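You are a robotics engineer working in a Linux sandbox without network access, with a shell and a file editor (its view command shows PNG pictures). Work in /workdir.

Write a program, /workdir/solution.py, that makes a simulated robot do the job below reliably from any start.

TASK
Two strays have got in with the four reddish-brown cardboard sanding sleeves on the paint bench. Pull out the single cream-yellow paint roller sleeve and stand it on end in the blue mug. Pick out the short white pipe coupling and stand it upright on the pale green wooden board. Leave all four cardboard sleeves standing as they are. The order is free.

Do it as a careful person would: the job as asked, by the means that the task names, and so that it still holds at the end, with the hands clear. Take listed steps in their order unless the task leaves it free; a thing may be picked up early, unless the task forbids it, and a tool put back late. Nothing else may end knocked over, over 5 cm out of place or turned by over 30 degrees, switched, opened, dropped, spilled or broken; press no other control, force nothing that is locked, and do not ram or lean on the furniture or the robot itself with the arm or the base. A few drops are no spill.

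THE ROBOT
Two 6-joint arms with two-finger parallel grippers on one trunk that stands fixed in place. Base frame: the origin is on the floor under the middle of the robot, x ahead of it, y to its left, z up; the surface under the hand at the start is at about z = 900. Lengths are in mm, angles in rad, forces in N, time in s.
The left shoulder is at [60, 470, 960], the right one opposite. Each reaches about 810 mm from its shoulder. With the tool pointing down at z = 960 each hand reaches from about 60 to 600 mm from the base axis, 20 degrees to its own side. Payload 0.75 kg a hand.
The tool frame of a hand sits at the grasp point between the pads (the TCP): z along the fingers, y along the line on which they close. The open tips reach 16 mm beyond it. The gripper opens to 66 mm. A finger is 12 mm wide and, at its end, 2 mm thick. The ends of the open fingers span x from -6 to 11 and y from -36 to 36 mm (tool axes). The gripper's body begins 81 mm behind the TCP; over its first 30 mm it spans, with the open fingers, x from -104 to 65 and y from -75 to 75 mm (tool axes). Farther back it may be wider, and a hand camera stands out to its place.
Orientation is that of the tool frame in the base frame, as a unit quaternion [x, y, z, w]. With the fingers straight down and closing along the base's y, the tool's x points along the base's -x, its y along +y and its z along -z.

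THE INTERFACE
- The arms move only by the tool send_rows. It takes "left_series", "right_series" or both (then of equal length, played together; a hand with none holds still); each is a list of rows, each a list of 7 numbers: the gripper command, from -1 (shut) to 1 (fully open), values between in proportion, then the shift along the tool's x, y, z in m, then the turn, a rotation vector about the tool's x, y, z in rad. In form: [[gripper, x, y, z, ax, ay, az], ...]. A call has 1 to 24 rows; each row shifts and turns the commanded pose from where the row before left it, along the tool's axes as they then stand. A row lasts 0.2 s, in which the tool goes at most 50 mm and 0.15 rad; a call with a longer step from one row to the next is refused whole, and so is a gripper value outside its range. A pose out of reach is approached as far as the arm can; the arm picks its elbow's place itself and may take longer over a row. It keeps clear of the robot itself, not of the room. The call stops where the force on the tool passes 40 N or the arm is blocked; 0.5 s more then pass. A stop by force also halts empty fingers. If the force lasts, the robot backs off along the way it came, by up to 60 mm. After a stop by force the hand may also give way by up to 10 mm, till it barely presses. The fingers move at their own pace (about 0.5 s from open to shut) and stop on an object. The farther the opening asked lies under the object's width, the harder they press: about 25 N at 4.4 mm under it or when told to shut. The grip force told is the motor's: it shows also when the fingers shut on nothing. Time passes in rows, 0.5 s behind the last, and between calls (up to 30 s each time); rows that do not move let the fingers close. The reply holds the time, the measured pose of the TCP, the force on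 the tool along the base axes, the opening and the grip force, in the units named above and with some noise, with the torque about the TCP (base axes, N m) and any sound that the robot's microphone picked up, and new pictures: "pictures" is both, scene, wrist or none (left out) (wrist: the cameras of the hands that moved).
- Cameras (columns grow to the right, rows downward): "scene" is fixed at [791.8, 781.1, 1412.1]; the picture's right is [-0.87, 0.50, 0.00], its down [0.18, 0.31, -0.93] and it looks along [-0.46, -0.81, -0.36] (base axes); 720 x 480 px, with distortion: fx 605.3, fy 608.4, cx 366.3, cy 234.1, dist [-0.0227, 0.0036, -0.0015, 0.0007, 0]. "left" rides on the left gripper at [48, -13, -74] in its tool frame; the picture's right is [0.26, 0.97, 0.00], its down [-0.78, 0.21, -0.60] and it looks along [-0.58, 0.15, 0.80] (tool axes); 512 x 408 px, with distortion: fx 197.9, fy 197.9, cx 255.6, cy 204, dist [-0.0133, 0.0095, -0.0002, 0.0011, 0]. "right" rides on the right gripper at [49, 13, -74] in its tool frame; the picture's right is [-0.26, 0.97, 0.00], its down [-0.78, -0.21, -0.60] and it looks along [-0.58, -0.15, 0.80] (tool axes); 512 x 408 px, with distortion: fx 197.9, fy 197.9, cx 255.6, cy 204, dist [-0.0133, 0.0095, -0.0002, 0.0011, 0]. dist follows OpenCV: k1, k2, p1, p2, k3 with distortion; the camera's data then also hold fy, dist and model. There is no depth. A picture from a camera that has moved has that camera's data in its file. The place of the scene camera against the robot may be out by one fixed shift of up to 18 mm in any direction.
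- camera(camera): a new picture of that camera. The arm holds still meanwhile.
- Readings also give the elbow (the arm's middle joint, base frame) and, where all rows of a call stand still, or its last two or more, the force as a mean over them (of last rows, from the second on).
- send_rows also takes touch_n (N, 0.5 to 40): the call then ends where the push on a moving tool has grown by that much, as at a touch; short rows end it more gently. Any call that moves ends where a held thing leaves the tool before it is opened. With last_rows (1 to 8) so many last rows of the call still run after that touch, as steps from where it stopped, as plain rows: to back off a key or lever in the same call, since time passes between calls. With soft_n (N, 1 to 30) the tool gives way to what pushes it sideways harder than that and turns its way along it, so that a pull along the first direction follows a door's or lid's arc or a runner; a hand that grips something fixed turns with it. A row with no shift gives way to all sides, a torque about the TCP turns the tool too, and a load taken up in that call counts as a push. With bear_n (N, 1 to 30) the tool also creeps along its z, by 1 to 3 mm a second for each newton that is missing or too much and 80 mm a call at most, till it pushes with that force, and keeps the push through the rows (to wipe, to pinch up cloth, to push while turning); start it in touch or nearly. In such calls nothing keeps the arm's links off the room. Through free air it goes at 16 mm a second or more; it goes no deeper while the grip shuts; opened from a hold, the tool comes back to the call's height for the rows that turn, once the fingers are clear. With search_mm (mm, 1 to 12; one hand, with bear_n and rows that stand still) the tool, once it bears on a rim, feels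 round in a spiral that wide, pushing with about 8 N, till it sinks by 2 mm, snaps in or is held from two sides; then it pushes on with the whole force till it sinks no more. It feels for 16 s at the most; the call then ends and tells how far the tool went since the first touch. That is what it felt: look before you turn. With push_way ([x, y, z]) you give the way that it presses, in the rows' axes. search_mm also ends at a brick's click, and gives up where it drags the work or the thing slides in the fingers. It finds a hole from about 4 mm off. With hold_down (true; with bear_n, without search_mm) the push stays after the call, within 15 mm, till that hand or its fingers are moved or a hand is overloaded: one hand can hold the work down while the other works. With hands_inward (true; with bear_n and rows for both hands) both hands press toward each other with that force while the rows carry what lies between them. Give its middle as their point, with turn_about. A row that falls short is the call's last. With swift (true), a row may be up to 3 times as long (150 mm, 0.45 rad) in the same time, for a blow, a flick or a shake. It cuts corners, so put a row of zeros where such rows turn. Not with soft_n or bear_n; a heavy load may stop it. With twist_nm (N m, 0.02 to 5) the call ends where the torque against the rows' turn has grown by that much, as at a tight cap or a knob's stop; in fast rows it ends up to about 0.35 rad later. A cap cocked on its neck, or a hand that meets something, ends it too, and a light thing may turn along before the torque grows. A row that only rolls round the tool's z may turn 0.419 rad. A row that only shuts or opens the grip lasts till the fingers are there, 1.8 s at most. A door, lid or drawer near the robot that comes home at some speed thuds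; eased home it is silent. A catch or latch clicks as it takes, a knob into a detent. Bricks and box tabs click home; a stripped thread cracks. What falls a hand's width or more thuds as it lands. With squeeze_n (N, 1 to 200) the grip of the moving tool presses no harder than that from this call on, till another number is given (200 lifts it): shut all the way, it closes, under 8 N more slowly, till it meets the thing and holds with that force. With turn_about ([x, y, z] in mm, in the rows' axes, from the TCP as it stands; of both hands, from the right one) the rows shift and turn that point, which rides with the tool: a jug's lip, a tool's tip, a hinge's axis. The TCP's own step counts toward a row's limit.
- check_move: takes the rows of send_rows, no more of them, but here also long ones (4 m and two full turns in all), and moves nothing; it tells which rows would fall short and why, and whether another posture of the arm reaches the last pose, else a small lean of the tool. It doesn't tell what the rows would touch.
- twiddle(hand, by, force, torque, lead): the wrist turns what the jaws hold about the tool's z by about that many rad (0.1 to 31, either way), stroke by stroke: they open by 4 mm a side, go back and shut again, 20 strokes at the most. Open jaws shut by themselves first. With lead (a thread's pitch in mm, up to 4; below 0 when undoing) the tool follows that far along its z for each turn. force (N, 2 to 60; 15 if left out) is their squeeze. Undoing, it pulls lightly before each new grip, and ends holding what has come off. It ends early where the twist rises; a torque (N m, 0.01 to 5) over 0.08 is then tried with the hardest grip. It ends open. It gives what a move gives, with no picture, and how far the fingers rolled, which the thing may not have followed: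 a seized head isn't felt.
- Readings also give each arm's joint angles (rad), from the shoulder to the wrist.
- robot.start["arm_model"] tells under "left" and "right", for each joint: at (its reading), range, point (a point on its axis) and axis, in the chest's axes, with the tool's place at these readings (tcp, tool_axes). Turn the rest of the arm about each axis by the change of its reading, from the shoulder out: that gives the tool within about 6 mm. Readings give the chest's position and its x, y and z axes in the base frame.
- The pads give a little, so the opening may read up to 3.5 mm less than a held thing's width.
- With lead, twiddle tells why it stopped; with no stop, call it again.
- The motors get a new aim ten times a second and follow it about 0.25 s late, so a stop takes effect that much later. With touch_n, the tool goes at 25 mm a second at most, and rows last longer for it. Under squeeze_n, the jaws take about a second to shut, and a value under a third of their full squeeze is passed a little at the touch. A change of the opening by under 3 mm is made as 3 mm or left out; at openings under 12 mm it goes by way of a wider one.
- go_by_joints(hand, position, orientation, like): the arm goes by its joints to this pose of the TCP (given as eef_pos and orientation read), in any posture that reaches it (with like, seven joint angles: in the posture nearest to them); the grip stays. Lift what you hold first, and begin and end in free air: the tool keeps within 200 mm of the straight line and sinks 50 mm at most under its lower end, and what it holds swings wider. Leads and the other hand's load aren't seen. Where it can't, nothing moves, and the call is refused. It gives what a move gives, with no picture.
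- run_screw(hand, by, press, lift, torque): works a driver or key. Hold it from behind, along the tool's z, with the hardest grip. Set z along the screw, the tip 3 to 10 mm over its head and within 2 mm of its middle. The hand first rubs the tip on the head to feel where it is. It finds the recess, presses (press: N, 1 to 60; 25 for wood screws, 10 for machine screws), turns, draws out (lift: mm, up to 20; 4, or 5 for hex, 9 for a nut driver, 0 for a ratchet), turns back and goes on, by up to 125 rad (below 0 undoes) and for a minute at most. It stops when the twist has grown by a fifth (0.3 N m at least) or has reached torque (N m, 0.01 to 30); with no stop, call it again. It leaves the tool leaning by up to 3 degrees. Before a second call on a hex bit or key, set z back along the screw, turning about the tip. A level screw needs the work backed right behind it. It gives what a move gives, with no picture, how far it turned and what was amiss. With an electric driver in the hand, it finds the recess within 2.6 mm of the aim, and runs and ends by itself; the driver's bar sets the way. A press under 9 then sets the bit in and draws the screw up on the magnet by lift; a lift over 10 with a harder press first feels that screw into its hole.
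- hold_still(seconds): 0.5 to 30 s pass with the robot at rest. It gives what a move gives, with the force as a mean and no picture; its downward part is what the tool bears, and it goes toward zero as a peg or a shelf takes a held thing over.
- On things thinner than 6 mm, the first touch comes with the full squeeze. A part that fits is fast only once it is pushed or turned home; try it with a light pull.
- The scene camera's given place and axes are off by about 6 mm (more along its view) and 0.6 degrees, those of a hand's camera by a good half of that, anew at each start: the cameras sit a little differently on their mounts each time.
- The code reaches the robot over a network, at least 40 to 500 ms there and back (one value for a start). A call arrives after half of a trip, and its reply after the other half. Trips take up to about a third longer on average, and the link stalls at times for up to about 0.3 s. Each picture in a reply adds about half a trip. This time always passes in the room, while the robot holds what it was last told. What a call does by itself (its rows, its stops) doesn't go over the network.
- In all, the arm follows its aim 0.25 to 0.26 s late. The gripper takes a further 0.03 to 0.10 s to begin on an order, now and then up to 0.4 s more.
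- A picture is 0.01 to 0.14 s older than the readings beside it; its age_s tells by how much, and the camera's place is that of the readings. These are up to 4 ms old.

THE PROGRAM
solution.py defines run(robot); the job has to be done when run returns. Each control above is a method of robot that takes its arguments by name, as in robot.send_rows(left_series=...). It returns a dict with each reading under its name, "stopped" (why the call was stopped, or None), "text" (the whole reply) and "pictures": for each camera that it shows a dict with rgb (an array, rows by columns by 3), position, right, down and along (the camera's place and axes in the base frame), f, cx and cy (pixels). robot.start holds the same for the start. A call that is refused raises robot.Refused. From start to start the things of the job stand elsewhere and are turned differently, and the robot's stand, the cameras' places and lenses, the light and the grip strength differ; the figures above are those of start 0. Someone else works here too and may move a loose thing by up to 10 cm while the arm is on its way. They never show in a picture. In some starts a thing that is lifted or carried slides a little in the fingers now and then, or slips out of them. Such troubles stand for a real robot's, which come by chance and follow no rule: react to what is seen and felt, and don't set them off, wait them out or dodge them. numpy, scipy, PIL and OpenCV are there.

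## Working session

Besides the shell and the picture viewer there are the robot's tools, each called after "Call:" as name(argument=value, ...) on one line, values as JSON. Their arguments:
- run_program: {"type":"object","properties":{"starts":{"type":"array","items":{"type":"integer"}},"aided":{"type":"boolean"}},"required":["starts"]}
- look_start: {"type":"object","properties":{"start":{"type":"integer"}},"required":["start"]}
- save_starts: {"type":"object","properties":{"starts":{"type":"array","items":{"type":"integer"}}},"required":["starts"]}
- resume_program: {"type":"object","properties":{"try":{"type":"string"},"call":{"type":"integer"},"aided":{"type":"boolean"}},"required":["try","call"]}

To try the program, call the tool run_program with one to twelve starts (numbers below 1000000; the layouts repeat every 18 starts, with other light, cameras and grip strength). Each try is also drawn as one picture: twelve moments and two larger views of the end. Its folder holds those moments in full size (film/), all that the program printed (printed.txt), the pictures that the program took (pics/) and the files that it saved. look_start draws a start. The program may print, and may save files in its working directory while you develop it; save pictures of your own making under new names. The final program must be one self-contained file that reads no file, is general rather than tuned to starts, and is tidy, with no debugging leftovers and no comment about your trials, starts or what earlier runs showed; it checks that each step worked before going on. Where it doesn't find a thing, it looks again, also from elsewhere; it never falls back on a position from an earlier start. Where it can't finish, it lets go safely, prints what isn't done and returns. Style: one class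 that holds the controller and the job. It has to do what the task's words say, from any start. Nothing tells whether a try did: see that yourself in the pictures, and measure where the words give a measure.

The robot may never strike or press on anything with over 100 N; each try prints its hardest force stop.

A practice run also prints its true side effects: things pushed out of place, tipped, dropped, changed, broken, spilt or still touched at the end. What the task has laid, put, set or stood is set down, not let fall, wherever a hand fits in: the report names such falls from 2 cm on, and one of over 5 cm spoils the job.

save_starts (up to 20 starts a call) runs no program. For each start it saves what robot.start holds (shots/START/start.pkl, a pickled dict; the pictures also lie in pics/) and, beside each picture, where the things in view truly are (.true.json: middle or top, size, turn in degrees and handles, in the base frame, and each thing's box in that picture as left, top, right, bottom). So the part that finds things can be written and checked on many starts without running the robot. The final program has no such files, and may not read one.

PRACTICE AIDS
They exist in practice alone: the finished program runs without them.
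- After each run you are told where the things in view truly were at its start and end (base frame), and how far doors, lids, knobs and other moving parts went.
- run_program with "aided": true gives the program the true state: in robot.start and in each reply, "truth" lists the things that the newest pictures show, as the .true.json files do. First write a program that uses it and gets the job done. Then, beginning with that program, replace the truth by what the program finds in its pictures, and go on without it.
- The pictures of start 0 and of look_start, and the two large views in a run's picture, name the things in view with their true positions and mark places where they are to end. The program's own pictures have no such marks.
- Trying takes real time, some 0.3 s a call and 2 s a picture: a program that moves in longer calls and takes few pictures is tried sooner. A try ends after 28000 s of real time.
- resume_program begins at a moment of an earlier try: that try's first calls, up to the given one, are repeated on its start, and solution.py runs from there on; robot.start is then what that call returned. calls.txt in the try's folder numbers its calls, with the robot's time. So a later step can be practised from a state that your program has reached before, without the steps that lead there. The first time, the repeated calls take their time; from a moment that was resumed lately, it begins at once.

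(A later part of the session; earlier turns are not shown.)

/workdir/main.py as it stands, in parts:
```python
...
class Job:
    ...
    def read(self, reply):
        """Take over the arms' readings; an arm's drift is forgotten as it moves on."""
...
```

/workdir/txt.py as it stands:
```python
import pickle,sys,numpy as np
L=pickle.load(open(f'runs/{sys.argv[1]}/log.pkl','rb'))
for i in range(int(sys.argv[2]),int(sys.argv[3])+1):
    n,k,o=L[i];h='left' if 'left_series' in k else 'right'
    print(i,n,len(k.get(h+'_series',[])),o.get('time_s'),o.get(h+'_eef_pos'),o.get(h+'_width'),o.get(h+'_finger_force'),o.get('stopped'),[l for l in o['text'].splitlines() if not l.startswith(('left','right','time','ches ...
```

```bash
cd /workdir && sed -n 420,820p main.py
```

```text
    def pose(self, thing):
        return self.frame(thing)[:2]

    def grip(self, thing):
        """A held thing's pose in the tool frame."""
        error = self.x[thing.block]
        return thing.p + error[:3], rot(error[3:]) @ thing.R

    def put(self, thing, p, R, hand=None, within=200.):
        """Begin a thing's estimate afresh at a pose: in a hand, or at rest within about so many mm."""
        thing.hand, thing.known = hand, True
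        self.x[thing.block] = self.P[thing.block] = self.P[:, thing.block] = 0
        if hand:
            origin, axes, _ = self.tool(hand)
            thing.p, thing.R = (p - origin) @ axes, axes.T @ R
            self.loosen(thing, 1.5)
            return
        thing.p, thing.R = p, R
        if abs(R[2, 2]) < .9:
            rest = [4., .08, .08, .3]
        elif thing.kind == 'roller' and p[2] > BENCH + 52:
            rest = [2., .04, .04, .003]
        else:
            rest = [.4, .003, .003, .3 if thing.kind == 'board' else .003]
        self.P[thing.block, thing.block] = variances([within, within] + rest)

    def loosen(self, thing, scale):
        """Allow for a held thing's sliding and swinging about the pads."""
        L = levered(np.eye(6), self.grip(thing)[0] - PINCH)
        self.P[thing.block, thing.block] += scale ** 2 * L @ variances(IN_FINGERS) @ L.T

    def relative(self, view, thing):
        """A thing's pose, and the Jacobian and covariance of that pose as the camera sees it."""
        p, R, J = self.frame(thing)
        J = J - levered(view.J, p - view.eye)
        unmodelled = variances([.25 + .001 * norm(p - view.eye)] * 3 + [.003] * 3)
        return p, R, J, J @ self.P @ J.T + unmodelled

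    def absorb(self, view, thing, fit):
        """Update the filter with a fitted outline, unless that contradicts it."""
        p, R, J, spread = self.relative(view, thing)
        miss = np.r_[fit.p - p, rotvec(fit.R @ R.T)] + np.linalg.solve(fit.H + 1e-3 * np.eye(6), fit.rest)
        weight = np.linalg.solve(np.eye(6) + fit.H @ spread, fit.H)
        fit.surprise = miss @ weight @ miss
        if fit.surprise > 40:
            return False
        gain = self.P @ J.T @ weight
        self.x = self.x + gain @ miss
        self.P = self.P - gain @ J @ self.P
        self.P = (self.P + self.P.T) / 2
        thing.seen, thing.doubted = self.looks, False
        return True

    # ------------------------------------------------------------------ seeing

    def make_view(self, camera, picture):
        rgb = picture['rgb'].astype(np.float32)
        eye = np.array(picture['position'])
        axes = rot(rotvec(np.array([picture[k] for k in ('right', 'down', 'along')]).T))
        if camera in SIDES:
            arm = self.arms[camera]
            eye, axes = (eye - arm.p) @ arm.R, arm.R.T @ axes
        view = SimpleNamespace(camera=camera, mount=(eye, axes), size=np.array(rgb.shape[1::-1]),
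                               focal=np.array([picture['f'], picture.get('fy', picture['f'])]),
                               mid=np.array([picture['cx'], picture['cy']]),
                               dist=picture.get('dist', [0] * 5))
        self.place_view(view)
        bench = np.mgrid[350:850:10, -450:400:10, BENCH:BENCH + 1].reshape(3, -1).T
        pixels = project(view, bench)
        bare = self.visible(view, bench, pixels) & (self.floor(bench[:, :2]) == BENCH)
        view.like = colour_maps(rgb, pixels[bare])
        view.tone = cv2.cvtColor(cv2.GaussianBlur(rgb, (0, 0), .6), cv2.COLOR_RGB2YCrCb)
        view.tone[..., 1:] *= 2.5
        return view

    def place_view(self, view, ignoring=()):
        """Bring the camera's pose up to date, and with it all that may stand in its way."""
        view.eye, view.axes, view.J = self.attached(view.camera, self.mounts[view.camera], *view.mount)
        view.blockers = [(*self.pose(thing), TUBES[thing.kind][0] + 1.5, TUBES[thing.kind][2] + 3)
                         for thing in self.known(ignoring) if thing.kind in TUBES]
        for hand, arm in self.arms.items():
            if hand != view.camera and arm.p[2] < BENCH + 220:
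                view.blockers += hand_cylinders(*self.tool(hand)[:2], arm.width)
        view.fingers = np.zeros(view.size[::-1], np.uint8)
        if view.camera in SIDES:
            p, R, _ = self.tool(view.camera)
            for finger in finger_points(self.arms[view.camera].width):
                hull = cv2.convexHull(project(view, p + finger @ R.T).round().astype(np.int32))
                cv2.fillConvexPoly(view.fingers, hull, 1)
            view.fingers = cv2.dilate(view.fingers, np.ones((7, 7), np.uint8))

    def visible(self, view, points, pixels, hand=None):
        """Which points, riding on a hand or on none, show in the picture."""
        rays = points - view.eye
        clear = framed(view, pixels) & (rays @ view.axes[:, 2] > 20)
        if view.camera in SIDES and hand != view.camera:
            p, R, _ = self.tool(view.camera)
            between = abs((points - p) @ R[:, 1]) < self.arms[view.camera].width / 2
            clear &= (between | (sample(view.fingers, pixels) == 0)) & (norm(rays) < HAND_SIGHT)
        for blocker in view.blockers:
            clear &= ~cylinder_hides(view.eye, points, *blocker)
        return clear

    def outline(self, view, thing, p, R):
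        """Points, pixels, normals and sorts of a thing's edges at the poses p, R."""
        if thing.kind == 'fingers':
            points, way, out, sort = finger_outline(p, R, self.arms[thing.hand].width)
        elif thing.kind == 'board':
            points, way, out, sort = board_outline(p, R, view.eye)
        else:
            points, way, out, sort = tube_outline(thing.kind, p, R, view.eye)
        return points, *edge_pixels(view, points, way, out), sort

    def likeness(self, view, thing, p, R, keep):
        """How well the colours bear out a thing at each of the poses; only the best few are judged fully."""
        points, pixels, normal, sort = self.outline(view, thing, p, R)
        depth = 8 if thing.kind == 'board' else 2.5
        step = np.maximum(2.2, depth * pixels_per_mm(view, points))[..., None] * normal
        inside, outside = (sample(view.like[thing.kind], pixels + k * step) for k in (-1, 1))
        gain = np.select([sort == SILHOUETTE, sort == LIP], [inside - outside - .3 * (1 - inside), outside - inside])
        best = np.argsort(-(np.maximum(gain, 0) * framed(view, pixels)).sum(1))[:keep]
        score = np.full(len(p), -1.)
        score[best] = (gain[best] * self.visible(view, points[best], pixels[best], thing.hand)).sum(1) / 50
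        return score

    def match(self, view, thing, p, R, spread):
        """Fit a thing's outline to the picture, from a pose that is known to within a covariance."""
        root, best = np.linalg.cholesky(spread), np.zeros(6)
        for draws in (1.5 * self.draws, .4 * self.draws[::4]):
            tries = best + draws
            moves = tries @ root.T
            score = self.likeness(view, thing, p + moves[:, :3], rot(moves[:, 3:]) @ R, 120)
            best = tries[np.argmax(score - .003 * dot(tries, tries))]
        move, prior = root @ best, np.linalg.inv(spread)
        zoom = pixels_per_mm(view, p)
        for width in (2., 2., 1.5, 1., 1., 1.):
            fit = SimpleNamespace(p=p + move[:3], R=rot(move[3:]) @ R, quality=0, share=0)
            points, pixels, normal, sort = (x[0] for x in self.outline(view, thing, fit.p[None], fit.R[None]))
            edges = np.count_nonzero(sort)
            shown = self.visible(view, points, pixels, thing.hand) & (sort != NO_EDGE)
            if shown.sum() < 12:
                return fit
            points, pixels, normal, sort = points[shown], pixels[shown], normal[shown], sort[shown]
            reach = round(width * (2 + .5 * zoom + (thing.kind == 'board')))
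            offset, found = nearest_edges(view, thing.kind, pixels, normal, sort, reach)
            local = (points - view.eye) @ view.axes
            pull = normal * view.focal / local[:, 2:]
            pull = np.c_[pull, -dot(pull, local[:, :2]) / local[:, 2]] @ view.axes.T
            J = np.c_[pull, np.cross(points - fit.p, pull)]
            noise = (.7 + .15 * zoom) * (1.6 if thing.kind in ('board', 'sleeve') else 1)
            weight = found / (noise ** 2 + (offset * 1.3 / width) ** 2)
            fit.H, fit.rest = J.T @ (J * weight[:, None]), J.T @ (weight * offset)
            move = move + np.linalg.solve(fit.H + prior, fit.rest - prior @ move)
        hit = found & (abs(offset) < 1.1 + .4 * zoom)
        blends = (sort == SILHOUETTE) & (sample(view.like[thing.kind], pixels + 3 * normal) > .5)
        judged = hit | ~blends | (thing.kind == 'board')
        fit.quality, fit.share = hit.sum() / max(judged.sum(), 1), hit.sum() / edges
        return fit

    def track(self, view, thing):
        """Look for a thing where it is believed to be."""
        self.place_view(view, [thing])
        p, R, _, spread = self.relative(view, thing)
        points, pixels = self.outline(view, thing, p[None], R[None])[:2]
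        if self.visible(view, points, pixels, thing.hand).sum() < 12:
            return False
        fit = self.match(view, thing, p, R, spread)
        return fit.quality > .65 and fit.share > .2 and self.absorb(view, thing, fit)

    def floor(self, places):
        """The height of what would carry a thing at these places (x, y)."""
        level = np.full(len(places), BENCH)
        mug, board = self.named['mug'], self.named['board']
        if board.known:
            p, R = self.pose(board)
            level[np.all(abs((places - p[:2]) @ R[:2, :2]) < BOARD_HALF[:2], 1)] += 2 * BOARD_HALF[2]
        if mug.known:
            level[norm(places - self.pose(mug)[0][:2]) < 14] += MUG_FLOOR
        return level

    def guesses(self, thing):
        """Poses to which a thing may have slid in the fingers, or in which it may have come to rest."""
        if thing.hand:
            origin, axes, _ = self.tool(thing.hand)
            p, R = self.grip(thing)
            x, z, swing = np.mgrid[-18:19:3, -18:25:3, -.8:.81:.08].reshape(3, -1)
            turn = about(1, swing)
            return origin + (PINCH + turn @ (p - PINCH) + np.c_[x, 0 * x, z]) @ axes.T, axes @ turn @ R
        step = 12 if thing.kind == 'board' else 5
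        places = np.mgrid[230:960:step, -620:620:step].reshape(2, -1).T
        if thing.known and thing.kind != 'sleeve':
            places = places[norm(places - self.pose(thing)[0][:2]) < (260 if thing.may_lie else 135)]
        level = self.floor(places) if thing.kind in GOES_TO else np.full(len(places), BENCH)
        headings = about(2, np.arange(18) * np.pi / 18)
        if thing.kind == 'board':
            stances = [(BOARD_HALF[2], R) for R in headings]
        else:
            radius, _, height = TUBES[thing.kind]
            stances = [(height / 2, np.eye(3))]
            stances += [(radius, R @ about(1, np.pi / 2)) for R in headings if thing.may_lie]
        p = np.vstack([np.c_[places, level + rise] for rise, _ in stances])
        R = np.repeat([R for _, R in stances], len(places), 0)
        if thing.may_lie:       # a tube topples with its upper end away from where it was
            before, axes = self.pose(thing)
            backward = dot(R[:, :, 2], axes[:, 2] + (p - before) / 100) < 0
            R = np.where((backward & (R[:, 2, 2] < .5))[:, None, None], R @ FLIP, R)
        return p, R

    def find(self, view, kind):
        """Search the picture for a thing of this kind that wasn't seen where it was believed to be."""
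        missing = [t for t in self.things if t.kind == kind and t.seen < self.looks]
        if not missing:
            return False
        thing = missing[0]
        self.place_view(view, missing)
        p, R = self.guesses(thing)
        front = p + unit((view.eye - p) * [1, 1, 0]) * TUBES.get(kind, [0])[0]
        pixels = project(view, front)
        likely = sample(cv2.blur(view.like[kind], (9, 9)), pixels) > (.8 if kind == 'board' else .25)
        likely = (likely & framed(view, pixels)) | bool(thing.hand)
        for other in self.things:
            if other.kind == kind and other.seen == self.looks:
                likely &= norm(p - self.pose(other)[0]) > 50
        p, R = p[likely], R[likely]
        score = np.hstack([[]] + [self.likeness(view, thing, p[k:k + 3000], R[k:k + 3000], 400)
                                  for k in range(0, len(p), 3000)])
        for _ in range(3):
            if not np.any(score > .15):
                break
            best = score.argmax()
            ray, spread = p[best] - view.eye, variances(NEAR_A_GUESS)
            rise = levered(view.J, ray)[2]
            spread[:3, :3] += np.outer(ray, ray) * (rise @ self.P @ rise) / (ray[2] ** 2 + 100 ** 2)
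            fit = self.match(view, thing, p[best], R[best], spread)
            if fit.quality > .72 and fit.share > .4:
                thing = min(missing, key=lambda t: norm(self.pose(t)[0] - p[best]) if t.known else 50)
                before = self.x.copy(), self.P.copy(), dict(vars(thing))
                self.put(thing, p[best], R[best], thing.hand)
                if self.absorb(view, thing, fit):
                    return True
                self.x, self.P = before[:2]
                vars(thing).update(before[2])
            score[(norm(p - p[best]) < 15) & (abs(R[:, :, 2] @ R[best, :, 2]) > .97)] = -1
        return False

    def digest(self, pictures):
        """Fit all things to the pictures; search for those that none of them shows in their place."""
        views = [self.make_view(camera, pictures[camera]) for camera in (*SIDES, 'scene') if camera in pictures]
        for view in views:
            if view.camera in SIDES and not self.arms[view.camera].load:
                self.track(view, SimpleNamespace(kind='fingers', hand=view.camera))
            for thing in self.known():
                self.track(view, thing)
        for view in views:
            while any([self.find(view, kind) for kind in self.named]):
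                pass

    def look(self, hand, *wanted, scene=False):
        """Look with a hand's camera, then with the others till the wanted things show; tell if they do."""
        self.looks += 1
        if self.arms[hand].load:
            self.loosen(self.arms[hand].load, .5)
        self.digest(self.send(hand, [], 'both' if scene else 'wrist')['pictures'])
        for camera in ['scene'] * (not scene) + [other for other in SIDES if other != hand]:
            if any(thing.seen < self.looks for thing in wanted):
                self.digest(self.robot.camera(camera=camera)['pictures'])
        return all(thing.seen == self.looks for thing in wanted)

    def first_look(self):
        pictures = self.robot.start['pictures']
        for camera in ['scene'] + sorted(SIDES, key=lambda hand: abs(self.arms[hand].p[1])):
            self.looks += 1
            self.digest({camera: pictures[camera]})

    # ------------------------------------------------------------------ moving

    def joints(self, hand, p, R):
        """The joint readings at which the tool truly has the pose p, R."""
        error = reading_error(hand, inverse(hand, p, R)) @ self.x[self.arms[hand].errors]
        return inverse(hand, p - error[..., :3], rot(-error[..., 3:]) @ R)

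    def within_reach(self, hand, p, R):
        """The point p, shifted toward the shoulder or away from it as far as the tool needs to get there."""
        for _ in range(100):
            elbow = self.joints(hand, p, R)[2]
            if LOWEST[2] < elbow < HIGHEST[2]:
                break
            p = p + 3 * np.sign(elbow - 1.5) * unit((p - HAND * R[:, 2] - SHOULDER[hand]) * [1, 1, 0])
        return p

    def send(self, hand, aims, pictures='none'):
        """Command a series of postures and a rest; raise if the arm meets something or loses its load."""
        arm = self.arms[hand]
        path = subdivided(hand, [arm.aim, *aims], 40)
        p, R = forward(hand, np.vstack([path, path[-1]]))[:2]
        back = R[:-1].swapaxes(1, 2)
        rows = np.c_[np.full(len(back), 2 * arm.opening / OPEN - 1),
                     turned(back, np.diff(p, axis=0)) / 1000, rotvec(back @ R[1:])].round(7)
        for first in range(0, len(rows), 24):
            reply = self.robot.send_rows(**{hand + '_series': rows[first:first + 24].tolist()}, pictures=pictures)
            self.read(reply)
            fell_short = 'out of reach' in reply['text']
            arm.aim = arm.q if reply['stopped'] or fell_short else path[min(first + 24, len(path) - 1)]
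            load = arm.load
            if load and arm.width < 2 * TUBES[load.kind][0] - 14:
                self.lose(hand, arm.p - p[0])
                raise RuntimeError(f'the {load.kind} is not in the fingers')
            if fell_short:
                raise RuntimeError(f'the {hand} arm cannot get there')
            if reply['stopped']:
                if self.in_free_air(hand) and arm.q[2] < .9:
                    break       # on a stretched arm, friction alone can pass for a force
                raise RuntimeError(f'the {hand} arm has met something')
        return reply

    def follow(self, hand, stations, pace):
        """Go through the postures, leading each joint by as much as its friction holds it back."""
        arm = self.arms[hand]
        forearm, pitch, roll = np.transpose(stations)[3:]
        if max(abs(forearm).max(), abs(roll).max()) > 2.95 or pitch.min() < .1:
            raise RuntimeError(f'the {hand} wrist would have to flip over')
        arm.parked = False
        for slower in (1, 2, 3):
            path = subdivided(hand, [arm.q, *stations], pace / slower)[1:]
            lead, farthest, aims = arm.aim - arm.q, arm.q, []
            for q in path:
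                turns_back = (farthest - q) * arm.side > .002
                arm.side = np.where(turns_back, -arm.side, arm.side)
                lead = lead + turns_back * arm.side * PLAY
                farthest = np.where((q - farthest) * arm.side > 0, q, farthest)
                aims.append(q + lead)
            if not self.send(hand, aims)['stopped']:
                return
            stations = path[norm(path - arm.q).argmin():]
        raise RuntimeError(f'the {hand} arm does not get on')

    def glide(self, hand, p, R, within=1.5):
        """Go straight to a pose, and correct the tool's place till it is within so many mm of it."""
        for _ in range(5):
            here, axes, _ = self.tool(hand)
            shares = np.linspace(0, 1, int(norm(p - here) / 25) + 2)[1:, None]
            self.follow(hand, self.joints(hand, here + shares * (p - here),
                                          rot(shares * rotvec(R @ axes.T)) @ axes), 14)
            here, axes, _ = self.tool(hand)
            if norm((p - here) * [1, 1, .7]) < within and norm(rotvec(R @ axes.T)) < within / 100:
                break

    def lift(self, hand, up, back=0., within=8):
        """Move the tool upward and back along its fingers."""
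        p, R, _ = self.tool(hand)
        self.glide(hand, self.within_reach(hand, p + up * UP - back * R[:, 2], R), R, within)

    def gaps(self, points, things):
        """The distance of each point from the nearest of these things."""
        gap = np.full(points.shape[:-1], np.inf)
        for thing in things:
            p, R = self.pose(thing)
            if thing.kind == 'board':
                gap = np.minimum(gap, norm(np.maximum(abs((points - p) @ R) - BOARD_HALF, 0)))
            else:
                gap = np.minimum(gap, cylinder_gap(points, p, R, *TUBES[thing.kind][::2]))
            if thing.kind == 'mug':     # its handle may point any way
                gap = np.minimum(gap, np.maximum(cylinder_gap(points, p - 4 * UP, R, *MUG_HANDLE), 7))
        return gap

    def clearance(self, points, ignoring):
        """For each set of points, its least distance from the bench and from what rests on it."""
        resting = [thing for thing in self.known(ignoring) if not thing.hand]
        return np.minimum(points[..., 2] - BENCH, self.gaps(points, resting)).min(-1)

    def load_points(self, hand):
        """Points on what a hand holds, in tool axes."""
        load = self.arms[hand].load
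        if not load:
            return np.zeros((0, 3))
        centre, axes = self.grip(load)
        return centre + tube_points(load.kind) @ axes.T

    def in_free_air(self, hand):
        p, R, _ = self.tool(hand)
        shape = np.vstack([hand_points(self.arms[hand].width), self.load_points(hand)])
        return self.clearance(p + shape @ R.T, []) > 3

    def travel(self, hand, p, R):
        """Go to a pose: up, across at the lowest level that is clear of everything, and down."""
        arm, tube = self.arms[hand], self.load_points(hand)
        shape = np.vstack([hand_points(arm.width), tube, tube - SLIDE * UP @ R])
        ends = [self.tool(hand)[:2], (p, R)]
        for level in max(ends[0][0][2], p[2]) + np.arange(0, 240, 12):
            tops = [self.within_reach(hand, np.r_[end[:2], level], axes) for end, axes in ends]
            across = [self.joints(hand, top, axes) for top, (_, axes) in zip(tops, ends)]
            path = subdivided(hand, across, 15)
            places, turns = forward(hand, path)[:2]
            error = reading_error(hand, path) @ self.x[arm.errors]
            points = (places + error[:, :3])[:, None] + shape @ (rot(error[:, 3:]) @ turns).swapaxes(1, 2)
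            high = arm.load or points[..., 2].min() > BENCH + 115 or norm(tops[1] - tops[0]) < 60
            if high and self.clearance(points, []).min() > 12:
                break
        start, axes = ends[0]
        if level > start[2] + 10:
```

```bash
cd /workdir && sed -n 820,1200p main.py
```

```text
        if level > start[2] + 10:
            rise = [self.within_reach(hand, np.r_[start[:2], z], axes)
                    for z in np.linspace(start[2], level, int((level - start[2]) / 25) + 2)[1:]]
            self.follow(hand, self.joints(hand, np.array(rise), axes), 14)
            if norm(self.tool(hand)[0] - tops[0]) > 10:
                self.glide(hand, tops[0], axes, within=8)
        self.follow(hand, across[1:], 20 if arm.load else 30)
        self.glide(hand, p, R, within=4)

    def park(self, hand):
        """Take a hand out of the way, with its camera turned to the work."""
        side = SIDES[hand]
        if not self.arms[hand].parked:
            self.travel(hand, np.array([270., 410. * side, 1170.]), leaning(-.7 * side, .1))
            self.arms[hand].parked = True

    def take_turn(self, hand):
        self.park(next(other for other in SIDES if other != hand))

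    def set_fingers(self, hand, opening):
        self.arms[hand].opening = min(opening, OPEN)
        self.send(hand, [self.arms[hand].aim])

    def lose(self, hand, way):
        """Note that the load has fallen, a little way back along the move, and may have toppled."""
        arm = self.arms[hand]
        load, arm.load, arm.opening = arm.load, None, OPEN
        p = self.pose(load)[0] - unit(way) * min(norm(way), 35)
        self.put(load, np.r_[p[:2], BENCH + TUBES[load.kind][2] / 2], np.eye(3))
        load.doubted = load.may_lie = True

    # ------------------------------------------------------------------ planning

    def best_hold(self, hand, grip, poses, ways, ignoring):
        """The best tool pose that holds a tube at one of the poses, each given as centre, axes and cost.

        The tube may spin about its axis. The tool has to be in reach and clear also when shifted by each
        of the ways, given as mm upward and mm back along the fingers.
        """
        spins = about(2, np.arange(SPINS) * 2 * np.pi / SPINS) @ grip[1].T
        index = np.repeat(np.arange(len(poses)), SPINS)
        centres, axes, cost = (np.array(part)[index] for part in zip(*poses))
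        R = axes @ np.tile(spins, (len(poses), 1, 1))
        p = centres - R @ grip[0]
        shifted = [p + up * UP - back * R[..., 2] for up, back in ways]
        cost = cost + np.max([strain(self.joints(hand, place, R)) for place in shifted], 0)
        cost += 10 * R[:, 2, 1] ** 2 + np.where(R[:, 2, 2] > .1, np.inf, 0)
        fine = np.flatnonzero(np.isfinite(cost))
        shape = hand_points(OPEN) @ R[fine].swapaxes(1, 2)
        gap = np.min([self.clearance(place[fine, None] + shape, ignoring) for place in shifted], 0)
        cost[fine] += np.where(gap < 3, np.inf, (np.maximum(22 - gap, 0) / 8) ** 2)
        best = cost.argmin()
        return SimpleNamespace(cost=cost[best], p=p[best], R=R[best], index=index[best])

    def seats(self, load, base):
        """Points on which a load may be stood: on its base or, without one, free ones on the bench."""
        if base is None:
            others = self.known([load])
            front = min([self.pose(thing)[0][0] for thing in others] + [500])
            places = np.mgrid[front:front + 250:25, -250:251:25, BENCH:BENCH + 1].reshape(3, -1).T
            places = places[np.argsort(norm(places - [front + 25, 0, BENCH]))]
            room = self.gaps(places, others)
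            return places[room >= min(room.max(), 70)][:6]
        p, R = self.pose(base)
        if base.kind == 'mug':
            return np.array([[*p[:2], BENCH + MUG_FLOOR]])
        offsets = np.array([[0, 0, 0], [40, 20, 0], [40, -20, 0], [-40, 20, 0], [-40, -20, 0]])
        return p + BOARD_HALF[2] * UP + offsets @ R.T

    def hover(self, base):
        """How far over its seat a load waits before it is lowered."""
        return SLIDE + 13 + (TUBES['mug'][2] - MUG_FLOOR) * (base is self.named['mug'])

    def best_stand(self, hand, load, grip, base):
        """The best tool pose for standing a load, held in this grip, on its base."""
        poses = [(seat + TUBES[load.kind][2] / 2 * UP, np.eye(3), 2 * (k > 0))
                 for k, seat in enumerate(self.seats(load, base))]
        ignoring = [load, base] if base is self.named['mug'] else [load]
        return self.best_hold(hand, grip, poses, [(0, 0), (self.hover(base), 0), (45, 80)], ignoring)

    def plan(self, load, keep):
        """Choose the hand and grip for taking a load to its base, or else to a free place on the way."""
        p, R = self.pose(load)
        upright = R[2, 2] > .9
        poses = [(p, R, 0)] + [(p, R @ FLIP, UPENDING[load.kind])] * (not upright)
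        leans = np.radians(np.r_[0:48:6, 48:79:3] if upright else np.r_[-48:91:6])
        depths = GRIP_DEPTHS[load.kind]
        bases = [self.named[GOES_TO[load.kind]], None]
        for base in bases if upright else reversed(bases):
            best = SimpleNamespace(cost=np.inf)
            for depth, hand, lean in product(depths, SIDES, leans):
                extra = ((lean - .45) / .5) ** 2 + ((depths[0] - depth) / 5) ** 2 - (hand == keep)
                if extra >= best.cost:
                    continue
                axes = leaning(0, lean).T
                grip = PINCH - (TUBES[load.kind][2] / 2 - depth) * axes[:, 2], axes
                ways = [(0, 0), (0, 45), (0, 105), (self.hover(base) / 2, 0)]
                take = self.best_hold(hand, grip, poses, ways, [load])
                take.cost += extra
                if take.cost < best.cost:
                    take.cost += self.best_stand(hand, load, grip, base).cost
                if take.cost < best.cost:
                    best, take.hand, take.base, take.offset = take, hand, base, take.p - p
            if np.isfinite(best.cost):
                return best
        return None

    # ------------------------------------------------------------------ the job

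    def search(self, thing):
        """Look for a thing from one place after another, first around where it was last seen."""
        spots = [self.pose(thing)[0]] * 2 if thing.known else []
        thing.may_lie |= thing.known and thing.kind in GOES_TO
        spots += [np.array([x, y, BENCH]) for x, y in ((480, -150), (480, 200), (400, -380), (400, 400), (680, 0))]
        for count, spot in enumerate(spots):
            hand = 'left' if (spot[1] > 0) != (count == 1) else 'right'
            way = unit((spot - SHOULDER[hand] * [1, .4, 1]) * [1, 1, 0])
            R = leaning(np.arctan2(way[1], way[0]), .15)
            self.take_turn(hand)
            self.travel(hand, self.within_reach(hand, np.r_[(spot - 130 * way)[:2], BENCH + 230], R), R)
            if count == 2:
                thing.known = False
            if self.look(hand, thing, scene=True):
                return
        raise RuntimeError(f'the {thing.kind} is nowhere to be seen')

    def pick(self, load):
        """Take hold of a load, looking at it again and again on the way; return the hand and the base."""
        hand = None
        for _ in range(5):
            plan = self.plan(load, hand)
            if not plan:
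                self.search(load)
                plan = self.plan(load, hand)
            if not plan:
                raise RuntimeError(f'the {load.kind} is out of reach or hemmed in')
            hand, planned = plan.hand, self.pose(load)[0]
            self.take_turn(hand)
            self.travel(hand, self.within_reach(hand, plan.p - 115 * plan.R[:, 2], plan.R), plan.R)
            if not self.look(hand, load, scene=True):
                self.search(load)
            elif norm(self.pose(load)[0] - planned) < 12 and self.close_in(load, plan):
                break
        else:
            raise RuntimeError(f'the fingers could not be brought round the {load.kind}')
        p, R = self.pose(load)
        self.arms[hand].load, self.arms[hand].taken_at = load, self.tool(hand)[:2]
        self.put(load, p, R @ FLIP if plan.index else R, hand)
        self.set_fingers(hand, 0)
        return hand, plan.base

    def close_in(self, load, plan):
        """Bring the open fingers round a load in steps; back off if it is no longer seen in its place."""
        hand, R = plan.hand, plan.R
        for back, within in ((62, 3), (32, 1.5), (0, 1.5)):
            before = self.pose(load)[0]
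            self.glide(hand, before + plan.offset - back * R[:, 2], R, within)
            seen = self.look(hand, load)
            if (back and not seen) or norm(self.pose(load)[0] - before) > 7:
                self.lift(hand, 0, back=70 - back)
                return False
        p = self.pose(load)[0] + plan.offset
        if norm(p - self.tool(hand)[0]) > 2:
            self.glide(hand, p, R)
        return True

    def tool_for(self, hand, foot):
        """The tool pose near the present one that holds the load upright with its lower end at foot."""
        load = self.arms[hand].load
        centre, axes = self.grip(load)
        R = self.tool(hand)[1]
        axis = R @ axes[:, 2]
        R = rot(unit(np.cross(axis, UP)) * np.arccos(min(axis[2], 1))) @ R
        return foot + TUBES[load.kind][2] / 2 * UP - R @ centre, R

    def stand(self, hand, base):
        """Carry the load over its base, or over a free place, and lower it there."""
        load = self.arms[hand].load
        wanted = [load, base] if base else [load]
        for _ in range(5):
            stand = self.best_stand(hand, load, self.grip(load), base)
            if not np.isfinite(stand.cost):
                raise RuntimeError(f'the {load.kind} cannot be stood there in this grip')
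            self.travel(hand, stand.p + self.hover(base) * UP, stand.R)
            if self.lower(hand, base, stand.index, wanted):
                return
            if base and base.seen < self.looks:
                before = self.pose(base)[0]
                self.look_past_load(hand, base)
                wanted = [load] if norm(self.pose(base)[0] - before) < 8 else [load, base]
        raise RuntimeError(f'the {load.kind} could not be brought over its place')

    def look_past_load(self, hand, base):
        p, R, _ = self.tool(hand)
        for side in (1, -1):
            aside = p + 15 * UP + 80 * side * R[:, 1] - 60 * np.cross(R[:, 1], UP)
            self.travel(hand, self.within_reach(hand, aside, R), R)
            if self.look(hand, base, scene=True):
                return
        raise RuntimeError(f'the {base.kind} is not to be seen')

    def lower(self, hand, base, index, wanted):
        """Lower the load to its seat in steps, looking before each; give up if the seat has moved or is too far."""
        load, into_mug = self.arms[hand].load, base is self.named['mug']
        seat = self.seats(load, base)[index]
        for step, height in enumerate((self.hover(base), 68 if into_mug else 8, -1.5)):
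            seen = self.look(hand, *(wanted if step < 2 else [load]), scene=step == 0)
            now = self.seats(load, base)[index] if base else seat
            if norm(now - seat) > 8 or not (seen or step == 2):
                return False
            seat = now
            p, R = self.tool_for(hand, seat + height * UP)
            if into_mug:    # there is no room for the fingertips beside the roller
                p[2] = max(p[2], BENCH + TUBES['mug'][2] + 1.5 - (finger_points(OPEN) @ R[2]).min())
            if not allowed(self.joints(hand, p, R), LEEWAY):
                return False
            self.glide(hand, p, R, within=1.5 if into_mug or height > 0 else 5)
        return True

    def put_back(self, hand):
        """Set the load down where it was taken."""
        p, R = self.arms[hand].taken_at
        points = p + self.load_points(hand) @ R.T
        p = p + (self.floor(points[:, :2]) - points[:, 2]).max() * UP
        if norm((p - self.tool(hand)[0])[:2]) > 20:
            self.travel(hand, p + self.hover(None) * UP, R)
        self.glide(hand, p, R, within=5)

    def release(self, hand):
        """Let go of the load that has been set down, draw the hand away and look at what it has left."""
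        arm = self.arms[hand]
        load, (p, R) = arm.load, self.pose(arm.load)
        floor = self.floor(p[None, :2])[0]
        in_mug = floor == BENCH + MUG_FLOOR
        opening = arm.width + 4.5 if in_mug else OPEN
        self.set_fingers(hand, opening)
        for _ in range(3):
            if in_mug and arm.width < opening - .8:     # the fingers have met the mug, and would lift it
                self.set_fingers(hand, 0)
                self.lift(hand, 5, within=2)
                self.set_fingers(hand, opening)
        radius, _, height = TUBES[load.kind]
        arm.load, load.may_lie = None, R[2, 2] < .7
        rise, R = (radius, R) if load.may_lie else (height / 2, np.eye(3))
        self.put(load, np.r_[p[:2], floor + rise], R, within=3)
        self.withdraw(hand)
        self.look(hand, load, self.named[GOES_TO[load.kind]], scene=True)
        if load.seen < self.looks:
            self.search(load)

    def withdraw(self, hand):
        """Draw an empty hand up, open it and draw it back."""
        self.lift(hand, 40, back=5)
        self.arms[hand].opening = OPEN
        self.lift(hand, 5, back=75)

    def in_place(self, load):
        """Whether a load stands upright where the task wants it."""
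        base = self.named[GOES_TO[load.kind]]
        if load.hand or load.doubted or not (load.known and base.known):
            return False
        (p, R), (centre, axes) = self.pose(load), self.pose(base)
        if base.kind == 'mug':
            return abs(R[2, 2]) > .97 and norm((p - centre)[:2]) < 14 and p[2] < centre[2] + 18
        return abs(R[2, 2]) > .99 and np.all(abs((p - centre) @ axes)[:2] < BOARD_HALF[:2] - 26)

    def transfer(self, load):
        """Take a load to its base, or as far as one grip allows."""
        for thing in (load, self.named[GOES_TO[load.kind]]):
            if not thing.known or thing.doubted:
                self.search(thing)
        if self.in_place(load):
            return
        hand, base = self.pick(load)
        self.lift(hand, 25)
        self.look(hand, load)
        centre, axes = self.grip(load)
        if (PINCH - centre) @ axes[:, 2] > TUBES[load.kind][2] / 2 - 2:
            self.put_back(hand)     # it has slid down to the fingertips, and is better taken anew
        else:
            self.stand(hand, base)
        self.release(hand)

    def recover(self):
        """After a trouble: set down what is held, clear the hands and look at the bench."""
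        for hand, arm in self.arms.items():
            if arm.load and not self.succeeds(self.stand, hand, None) and arm.load:
                self.succeeds(self.put_back, hand)
            if arm.load:
                self.release(hand)
            elif not arm.parked:
                if self.tool(hand)[0][2] < BENCH + 170:
                    self.withdraw(hand)
                self.set_fingers(hand, OPEN)
                self.look(hand, *(thing for thing in self.things if thing.doubted), scene=True)

    def check(self, loads):
        """With the hands out of the way, see once more that the loads are in their places."""
        for hand in SIDES:
            self.park(hand)
        self.look('right', *loads, scene=True)
        for load in [load for load in loads if load.seen < self.looks]:
            self.search(load)
        for hand in SIDES:
            self.park(hand)

    def succeeds(self, step, *arguments):
        try:
            step(*arguments)
        except (RuntimeError, self.robot.Refused) as trouble:
            print(f'Trouble: {trouble}.')
            return False
        return True

    def attempt(self, step, *arguments):
        if not self.succeeds(step, *arguments) and not self.succeeds(self.recover):
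            self.succeeds(self.recover)

    def run(self):
        self.first_look()
        loads = [self.named[kind] for kind in GOES_TO]
        for _ in range(3):
            for load in loads:
                for _ in range(3):
                    if not self.in_place(load):
                        self.attempt(self.transfer, load)
                    if not (load.known and self.named[GOES_TO[load.kind]].known):
                        break
            self.attempt(self.check, [load for load in loads if self.in_place(load)])
            if all(self.in_place(load) for load in loads):
                return
        for load in loads:
            if not self.in_place(load):
                print(f'Not done: the {load.kind} does not stand upright at the {GOES_TO[load.kind]}.')


def run(robot):
    Job(robot).run()
```

```bash
cd /workdir && cat sl.py; ls runs/016_start9; cat runs/016_start9/printed.txt; python3 txt.py 016_start9 57 60 | cut -c1-900 | head -80
```

```text
"""slides per carry, from truth"""
import pickle,glob,sys,numpy as np
from main import *
N={'small roller sleeve':'ro','drain coupling':'co'}
tot=0
for f in [f for p in sys.argv[1:] for f in sorted(glob.glob(f'runs/{p}*/log.pkl'))]:
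    L=pickle.load(open(f,'rb'));cur=None;out=[]
    for i,(n,k,o) in enumerate(L):
        if n!='send_rows': continue
        h='left' if 'left_series' in k else 'right';g=k[h+'_series'][-1][0];p=np.array(o[h+'_eef_pos']);R=Rotation.from_quat(o[h+'_orientation']).as_matrix()
        T={N[t['name']]:np.array(t['centre']) for t in o.get('truth',[]) if t['name'] in N and 'centre' in t}
        if g==-1 and cur is None and T:
            kk=min(T,key=lambda a:norm(T[a]-p));cur=[kk,(T[kk]-p)@R,o['time_s'],[],0,T[kk][2]];tot+=1
        elif g==-1 and cur and cur[0] in T:
            d=norm((T[cur[0]]-p)@R-cur[1])
            if o['stopped'] and 'held' in o['stopped']: cur[3].append('OUT@%.0fs(h%.0f)'%(o['time_s']-cur[2],p[2]-900));cur[4]=999
            elif d-cur[4]>4: cur[3].append('%.0f@%.0fs'%(d,o['time_s']-cur[2]));cur[4]=d
        elif g>-1 and cur:
            out.append(cur[0]+' '+' '.join(cur[3])) if cur[3] else out.append(cur[0]);cur=None
    if any(len(x)>2 for x in out): print(f[5:-8],' | '.join(out))
print(tot,'carries')
calls.txt
dev.txt
film
film.png
log.pkl
pics
printed.txt
solution.py
shift mug [-49.  31.   0.]
shift board [73. 18.  0.]
Trouble: the coupling is not in the fingers.
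Trouble: the coupling is not in the fingers.
57 send_rows 3 92.8 [518.5, 68.7, 949.1] 52.8 22.6 None  [('small', [557.0, -189.0, 957.0]), ('drain', [517.0, 68.0, 939.0])]
58 send_rows 1 93.7 [519.0, 68.5, 949.3] 52.8 23.0 None  [('small', [557.0, -189.0, 957.0]), ('drain', [517.0, 68.0, 940.0])]
59 send_rows 5 96.8 [518.3, 69.3, 983.1] 0.0 18.4 stopped in row 5 (left hand): the held thing left the tool; the commanded pose is now the measured one  [('small', [557.0, -189.0, 957.0]), ('drain', [515.0, 70.0, 922.0])]
60 send_rows 5 98.5 [517.2, 71.5, 1016.6] 66.0 0.1 None  [('small', [557.0, -189.0, 957.0]), ('drain', [515.0, 70.0, 922.0])]
```

```bash
cd /workdir && cat build.sh; cat devtail.py; ls runs | tail -20
```

```text
#!/bin/bash
# build.sh clean | dev [hookfile "python lines"]
cd /workdir; if [ "$1" = clean ]; then cp main.py solution.py; else cat main.py devtail.py $2 > solution.py; echo "$3" >> solution.py; fi; python3 -c "import solution"


# ======================= dev only
import pickle, sys, traceback, time as _time
_NAMES={'small roller sleeve':'roller','mug':'mug','drain coupling':'coupling','sanding sleeve':'sleeve','old painted drawer front':'board'}
class _Rec:
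    def __init__(s,r): s.r=r;s.start=r.start;s.Refused=r.Refused;s.log=[('start',{},r.start)];s.T={};s.t=0;s.note(r.start)
    def note(s,o):
        s.t=o.get('time_s',s.t)
        for t in o.get('truth',[]):
            if t['name'] in _NAMES and t['name']!='sanding sleeve' and 'centre' in t: s.T[_NAMES[t['name']]]=t
    def __getattr__(s,n):
        def f(**k):
            o=getattr(s.r,n)(**k);s.log.append((n,k,o));s.note(o);return o
        return f
def instrument(job,rec,out):
    np.set_printoptions(suppress=True,linewidth=200,precision=1);fits=[]
    def w(*a): print('#%d %.0fs'%(len(rec.log)-1,rec.t),*a,file=out,flush=True)
    def wrap(n,pre=None,post=None):
        f=getattr(job,n)
        def g(*a,**k):
            if pre: pre(*a,**k)
            r=f(*a,**k)
            if post: post(r,*a,**k)
            return r
        setattr(job,n,g)
    wrap('match',post=lambda f,v,t,*a:fits.append((v.camera,t.kind,f,sys._getframe(2).f_code.co_name)))
    def dig(r,pics):
        o=[]
        for k in('mug','roller','board','coupling'):
            t=job.named[k]
            if not t.known: o.append(k[:2]+' --');continue
            p,R=job.pose(t);e=''
            if k in rec.T:
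                c=np.array(rec.T[k]['centre'],float)
                if k=='mug': a=np.radians(rec.T[k].get('yaw',0));c[:2]-=19*np.array([np.cos(a),np.sin(a)])
                e=' e%.0f,%.0f,%.0f'%tuple(c-p)
            o.append('%s%s%.0f,%.0f,%.0f%s%s'%(k[:2],' ' if t.seen==job.looks else '?',*p,' t%.1f'%np.degrees(np.arccos(min(1,abs(R[2,2])))) if abs(R[2,2])<.9999 else '',e))
            if t.hand:
                c,A=job.grip(t);d=(c-PINCH)@A;o.append('grip depth %.1f off %.1f y %.1f lean %.1f roll %.1f'%(TUBES[k][2]/2+d[2],np.cross([0,1,0],A[:,2])@(c-PINCH),(c-A[:,2]*d[2])[1],np.degrees(np.arctan2(-A[0,2],-A[2,2])),np.degrees(A[1,2])))
        w('LOOK',' | '.join(o),'| sl',sum(t.kind=='sleeve' and t.known for t in job.things))
        w('     ',' '.join('%s:%s%s%.0f/%.0f/%s'%(c[0],k[:2],'*' if n=='find' else '',99*f.quality,99*f.share,'%.0f'%f.surprise if hasattr(f,'surprise') else '-') for c,k,f,n in fits if k!='sleeve' or n=='find' and f.quality>.7));fits.clear()
    wrap('digest',post=dig)
    n0=[0]
    def gl(r,h,p,R,within=1.5):
        a,B,_=job.tool(h);w('  glide',h[0],p,'err',a-p,'%.1fdeg'%np.degrees(norm(rotvec(R@B.T))),'n',len(rec.log)-n0[0],'F',rec.log[-1][2].get(h+'_contact_force'),'w',job.arms[h].width)
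    wrap('glide',pre=lambda *a,**k:n0.__setitem__(0,len(rec.log)),post=gl)
    wrap('travel',pre=lambda h,p,R:w('travel',h,p))
    wrap('plan',post=lambda r,*a:w('NOPLAN') if r is None else w('PLAN',a[0].kind,r.hand,'cost %.1f'%r.cost,'tilt %.0f az %.0f'%(np.degrees(np.arccos(-r.R[2,2])),np.degrees(np.arctan2(-r.R[0,1],r.R[1,1]))),r.base and r.base.kind,job.joints(r.hand,r.p,r.R)*57.3))
    wrap('set_fingers',post=lambda r,h,o:w('FINGERS',o,job.arms[h].width,rec.log[-1][2].get(h+'_finger_force')))
    for n in('search','pick','stand','release','lose','recover','put_back','look_past_load'):
        if hasattr(job,n): wrap(n,pre=lambda *a,n=n,**k:w(n.upper(),*[getattr(x,'kind',x) for x in a[:1+(n!='lose')]]))
def HOOK(job,rec): pass
def run(robot):
    rec=_Rec(robot);out=open('dev.txt','w');job=Job(rec);instrument(job,rec,out);HOOK(job,rec)
    try: job.run()
    except Exception: traceback.print_exc(file=out);print('EXC',traceback.format_exc()[-300:])
    out.close()
    for n,k,o in rec.log:
        for c in o.get('pictures',{}).values(): c['rgb']=cv2.imencode('.png',c['rgb'])[1]
    pickle.dump(rec.log,open('log.pkl','wb'))
013_start67
013_start79
013_start97
014_start39
014_start55
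014_start57
014_start67
014_start75
014_start85
015_start0
015_start15
015_start16
015_start2
015_start8
016_start1
016_start12
016_start13
016_start4
016_start5
016_start9
```

```bash
cd /workdir && cp main.py main_016.py && python3 - <<'E'
s=open('main.py').read()
s=s.replace("""        fit.surprise = miss @ weight @ miss
        if fit.surprise > 40:
""","""        if miss @ weight @ miss > 40:
""")
open('main.py','w').write(s)
E
./build.sh dev && tail -3 solution.py
```

```text
        for c in o.get('pictures',{}).values(): c['rgb']=cv2.imencode('.png',c['rgb'])[1]
    pickle.dump(rec.log,open('log.pkl','wb'))
```

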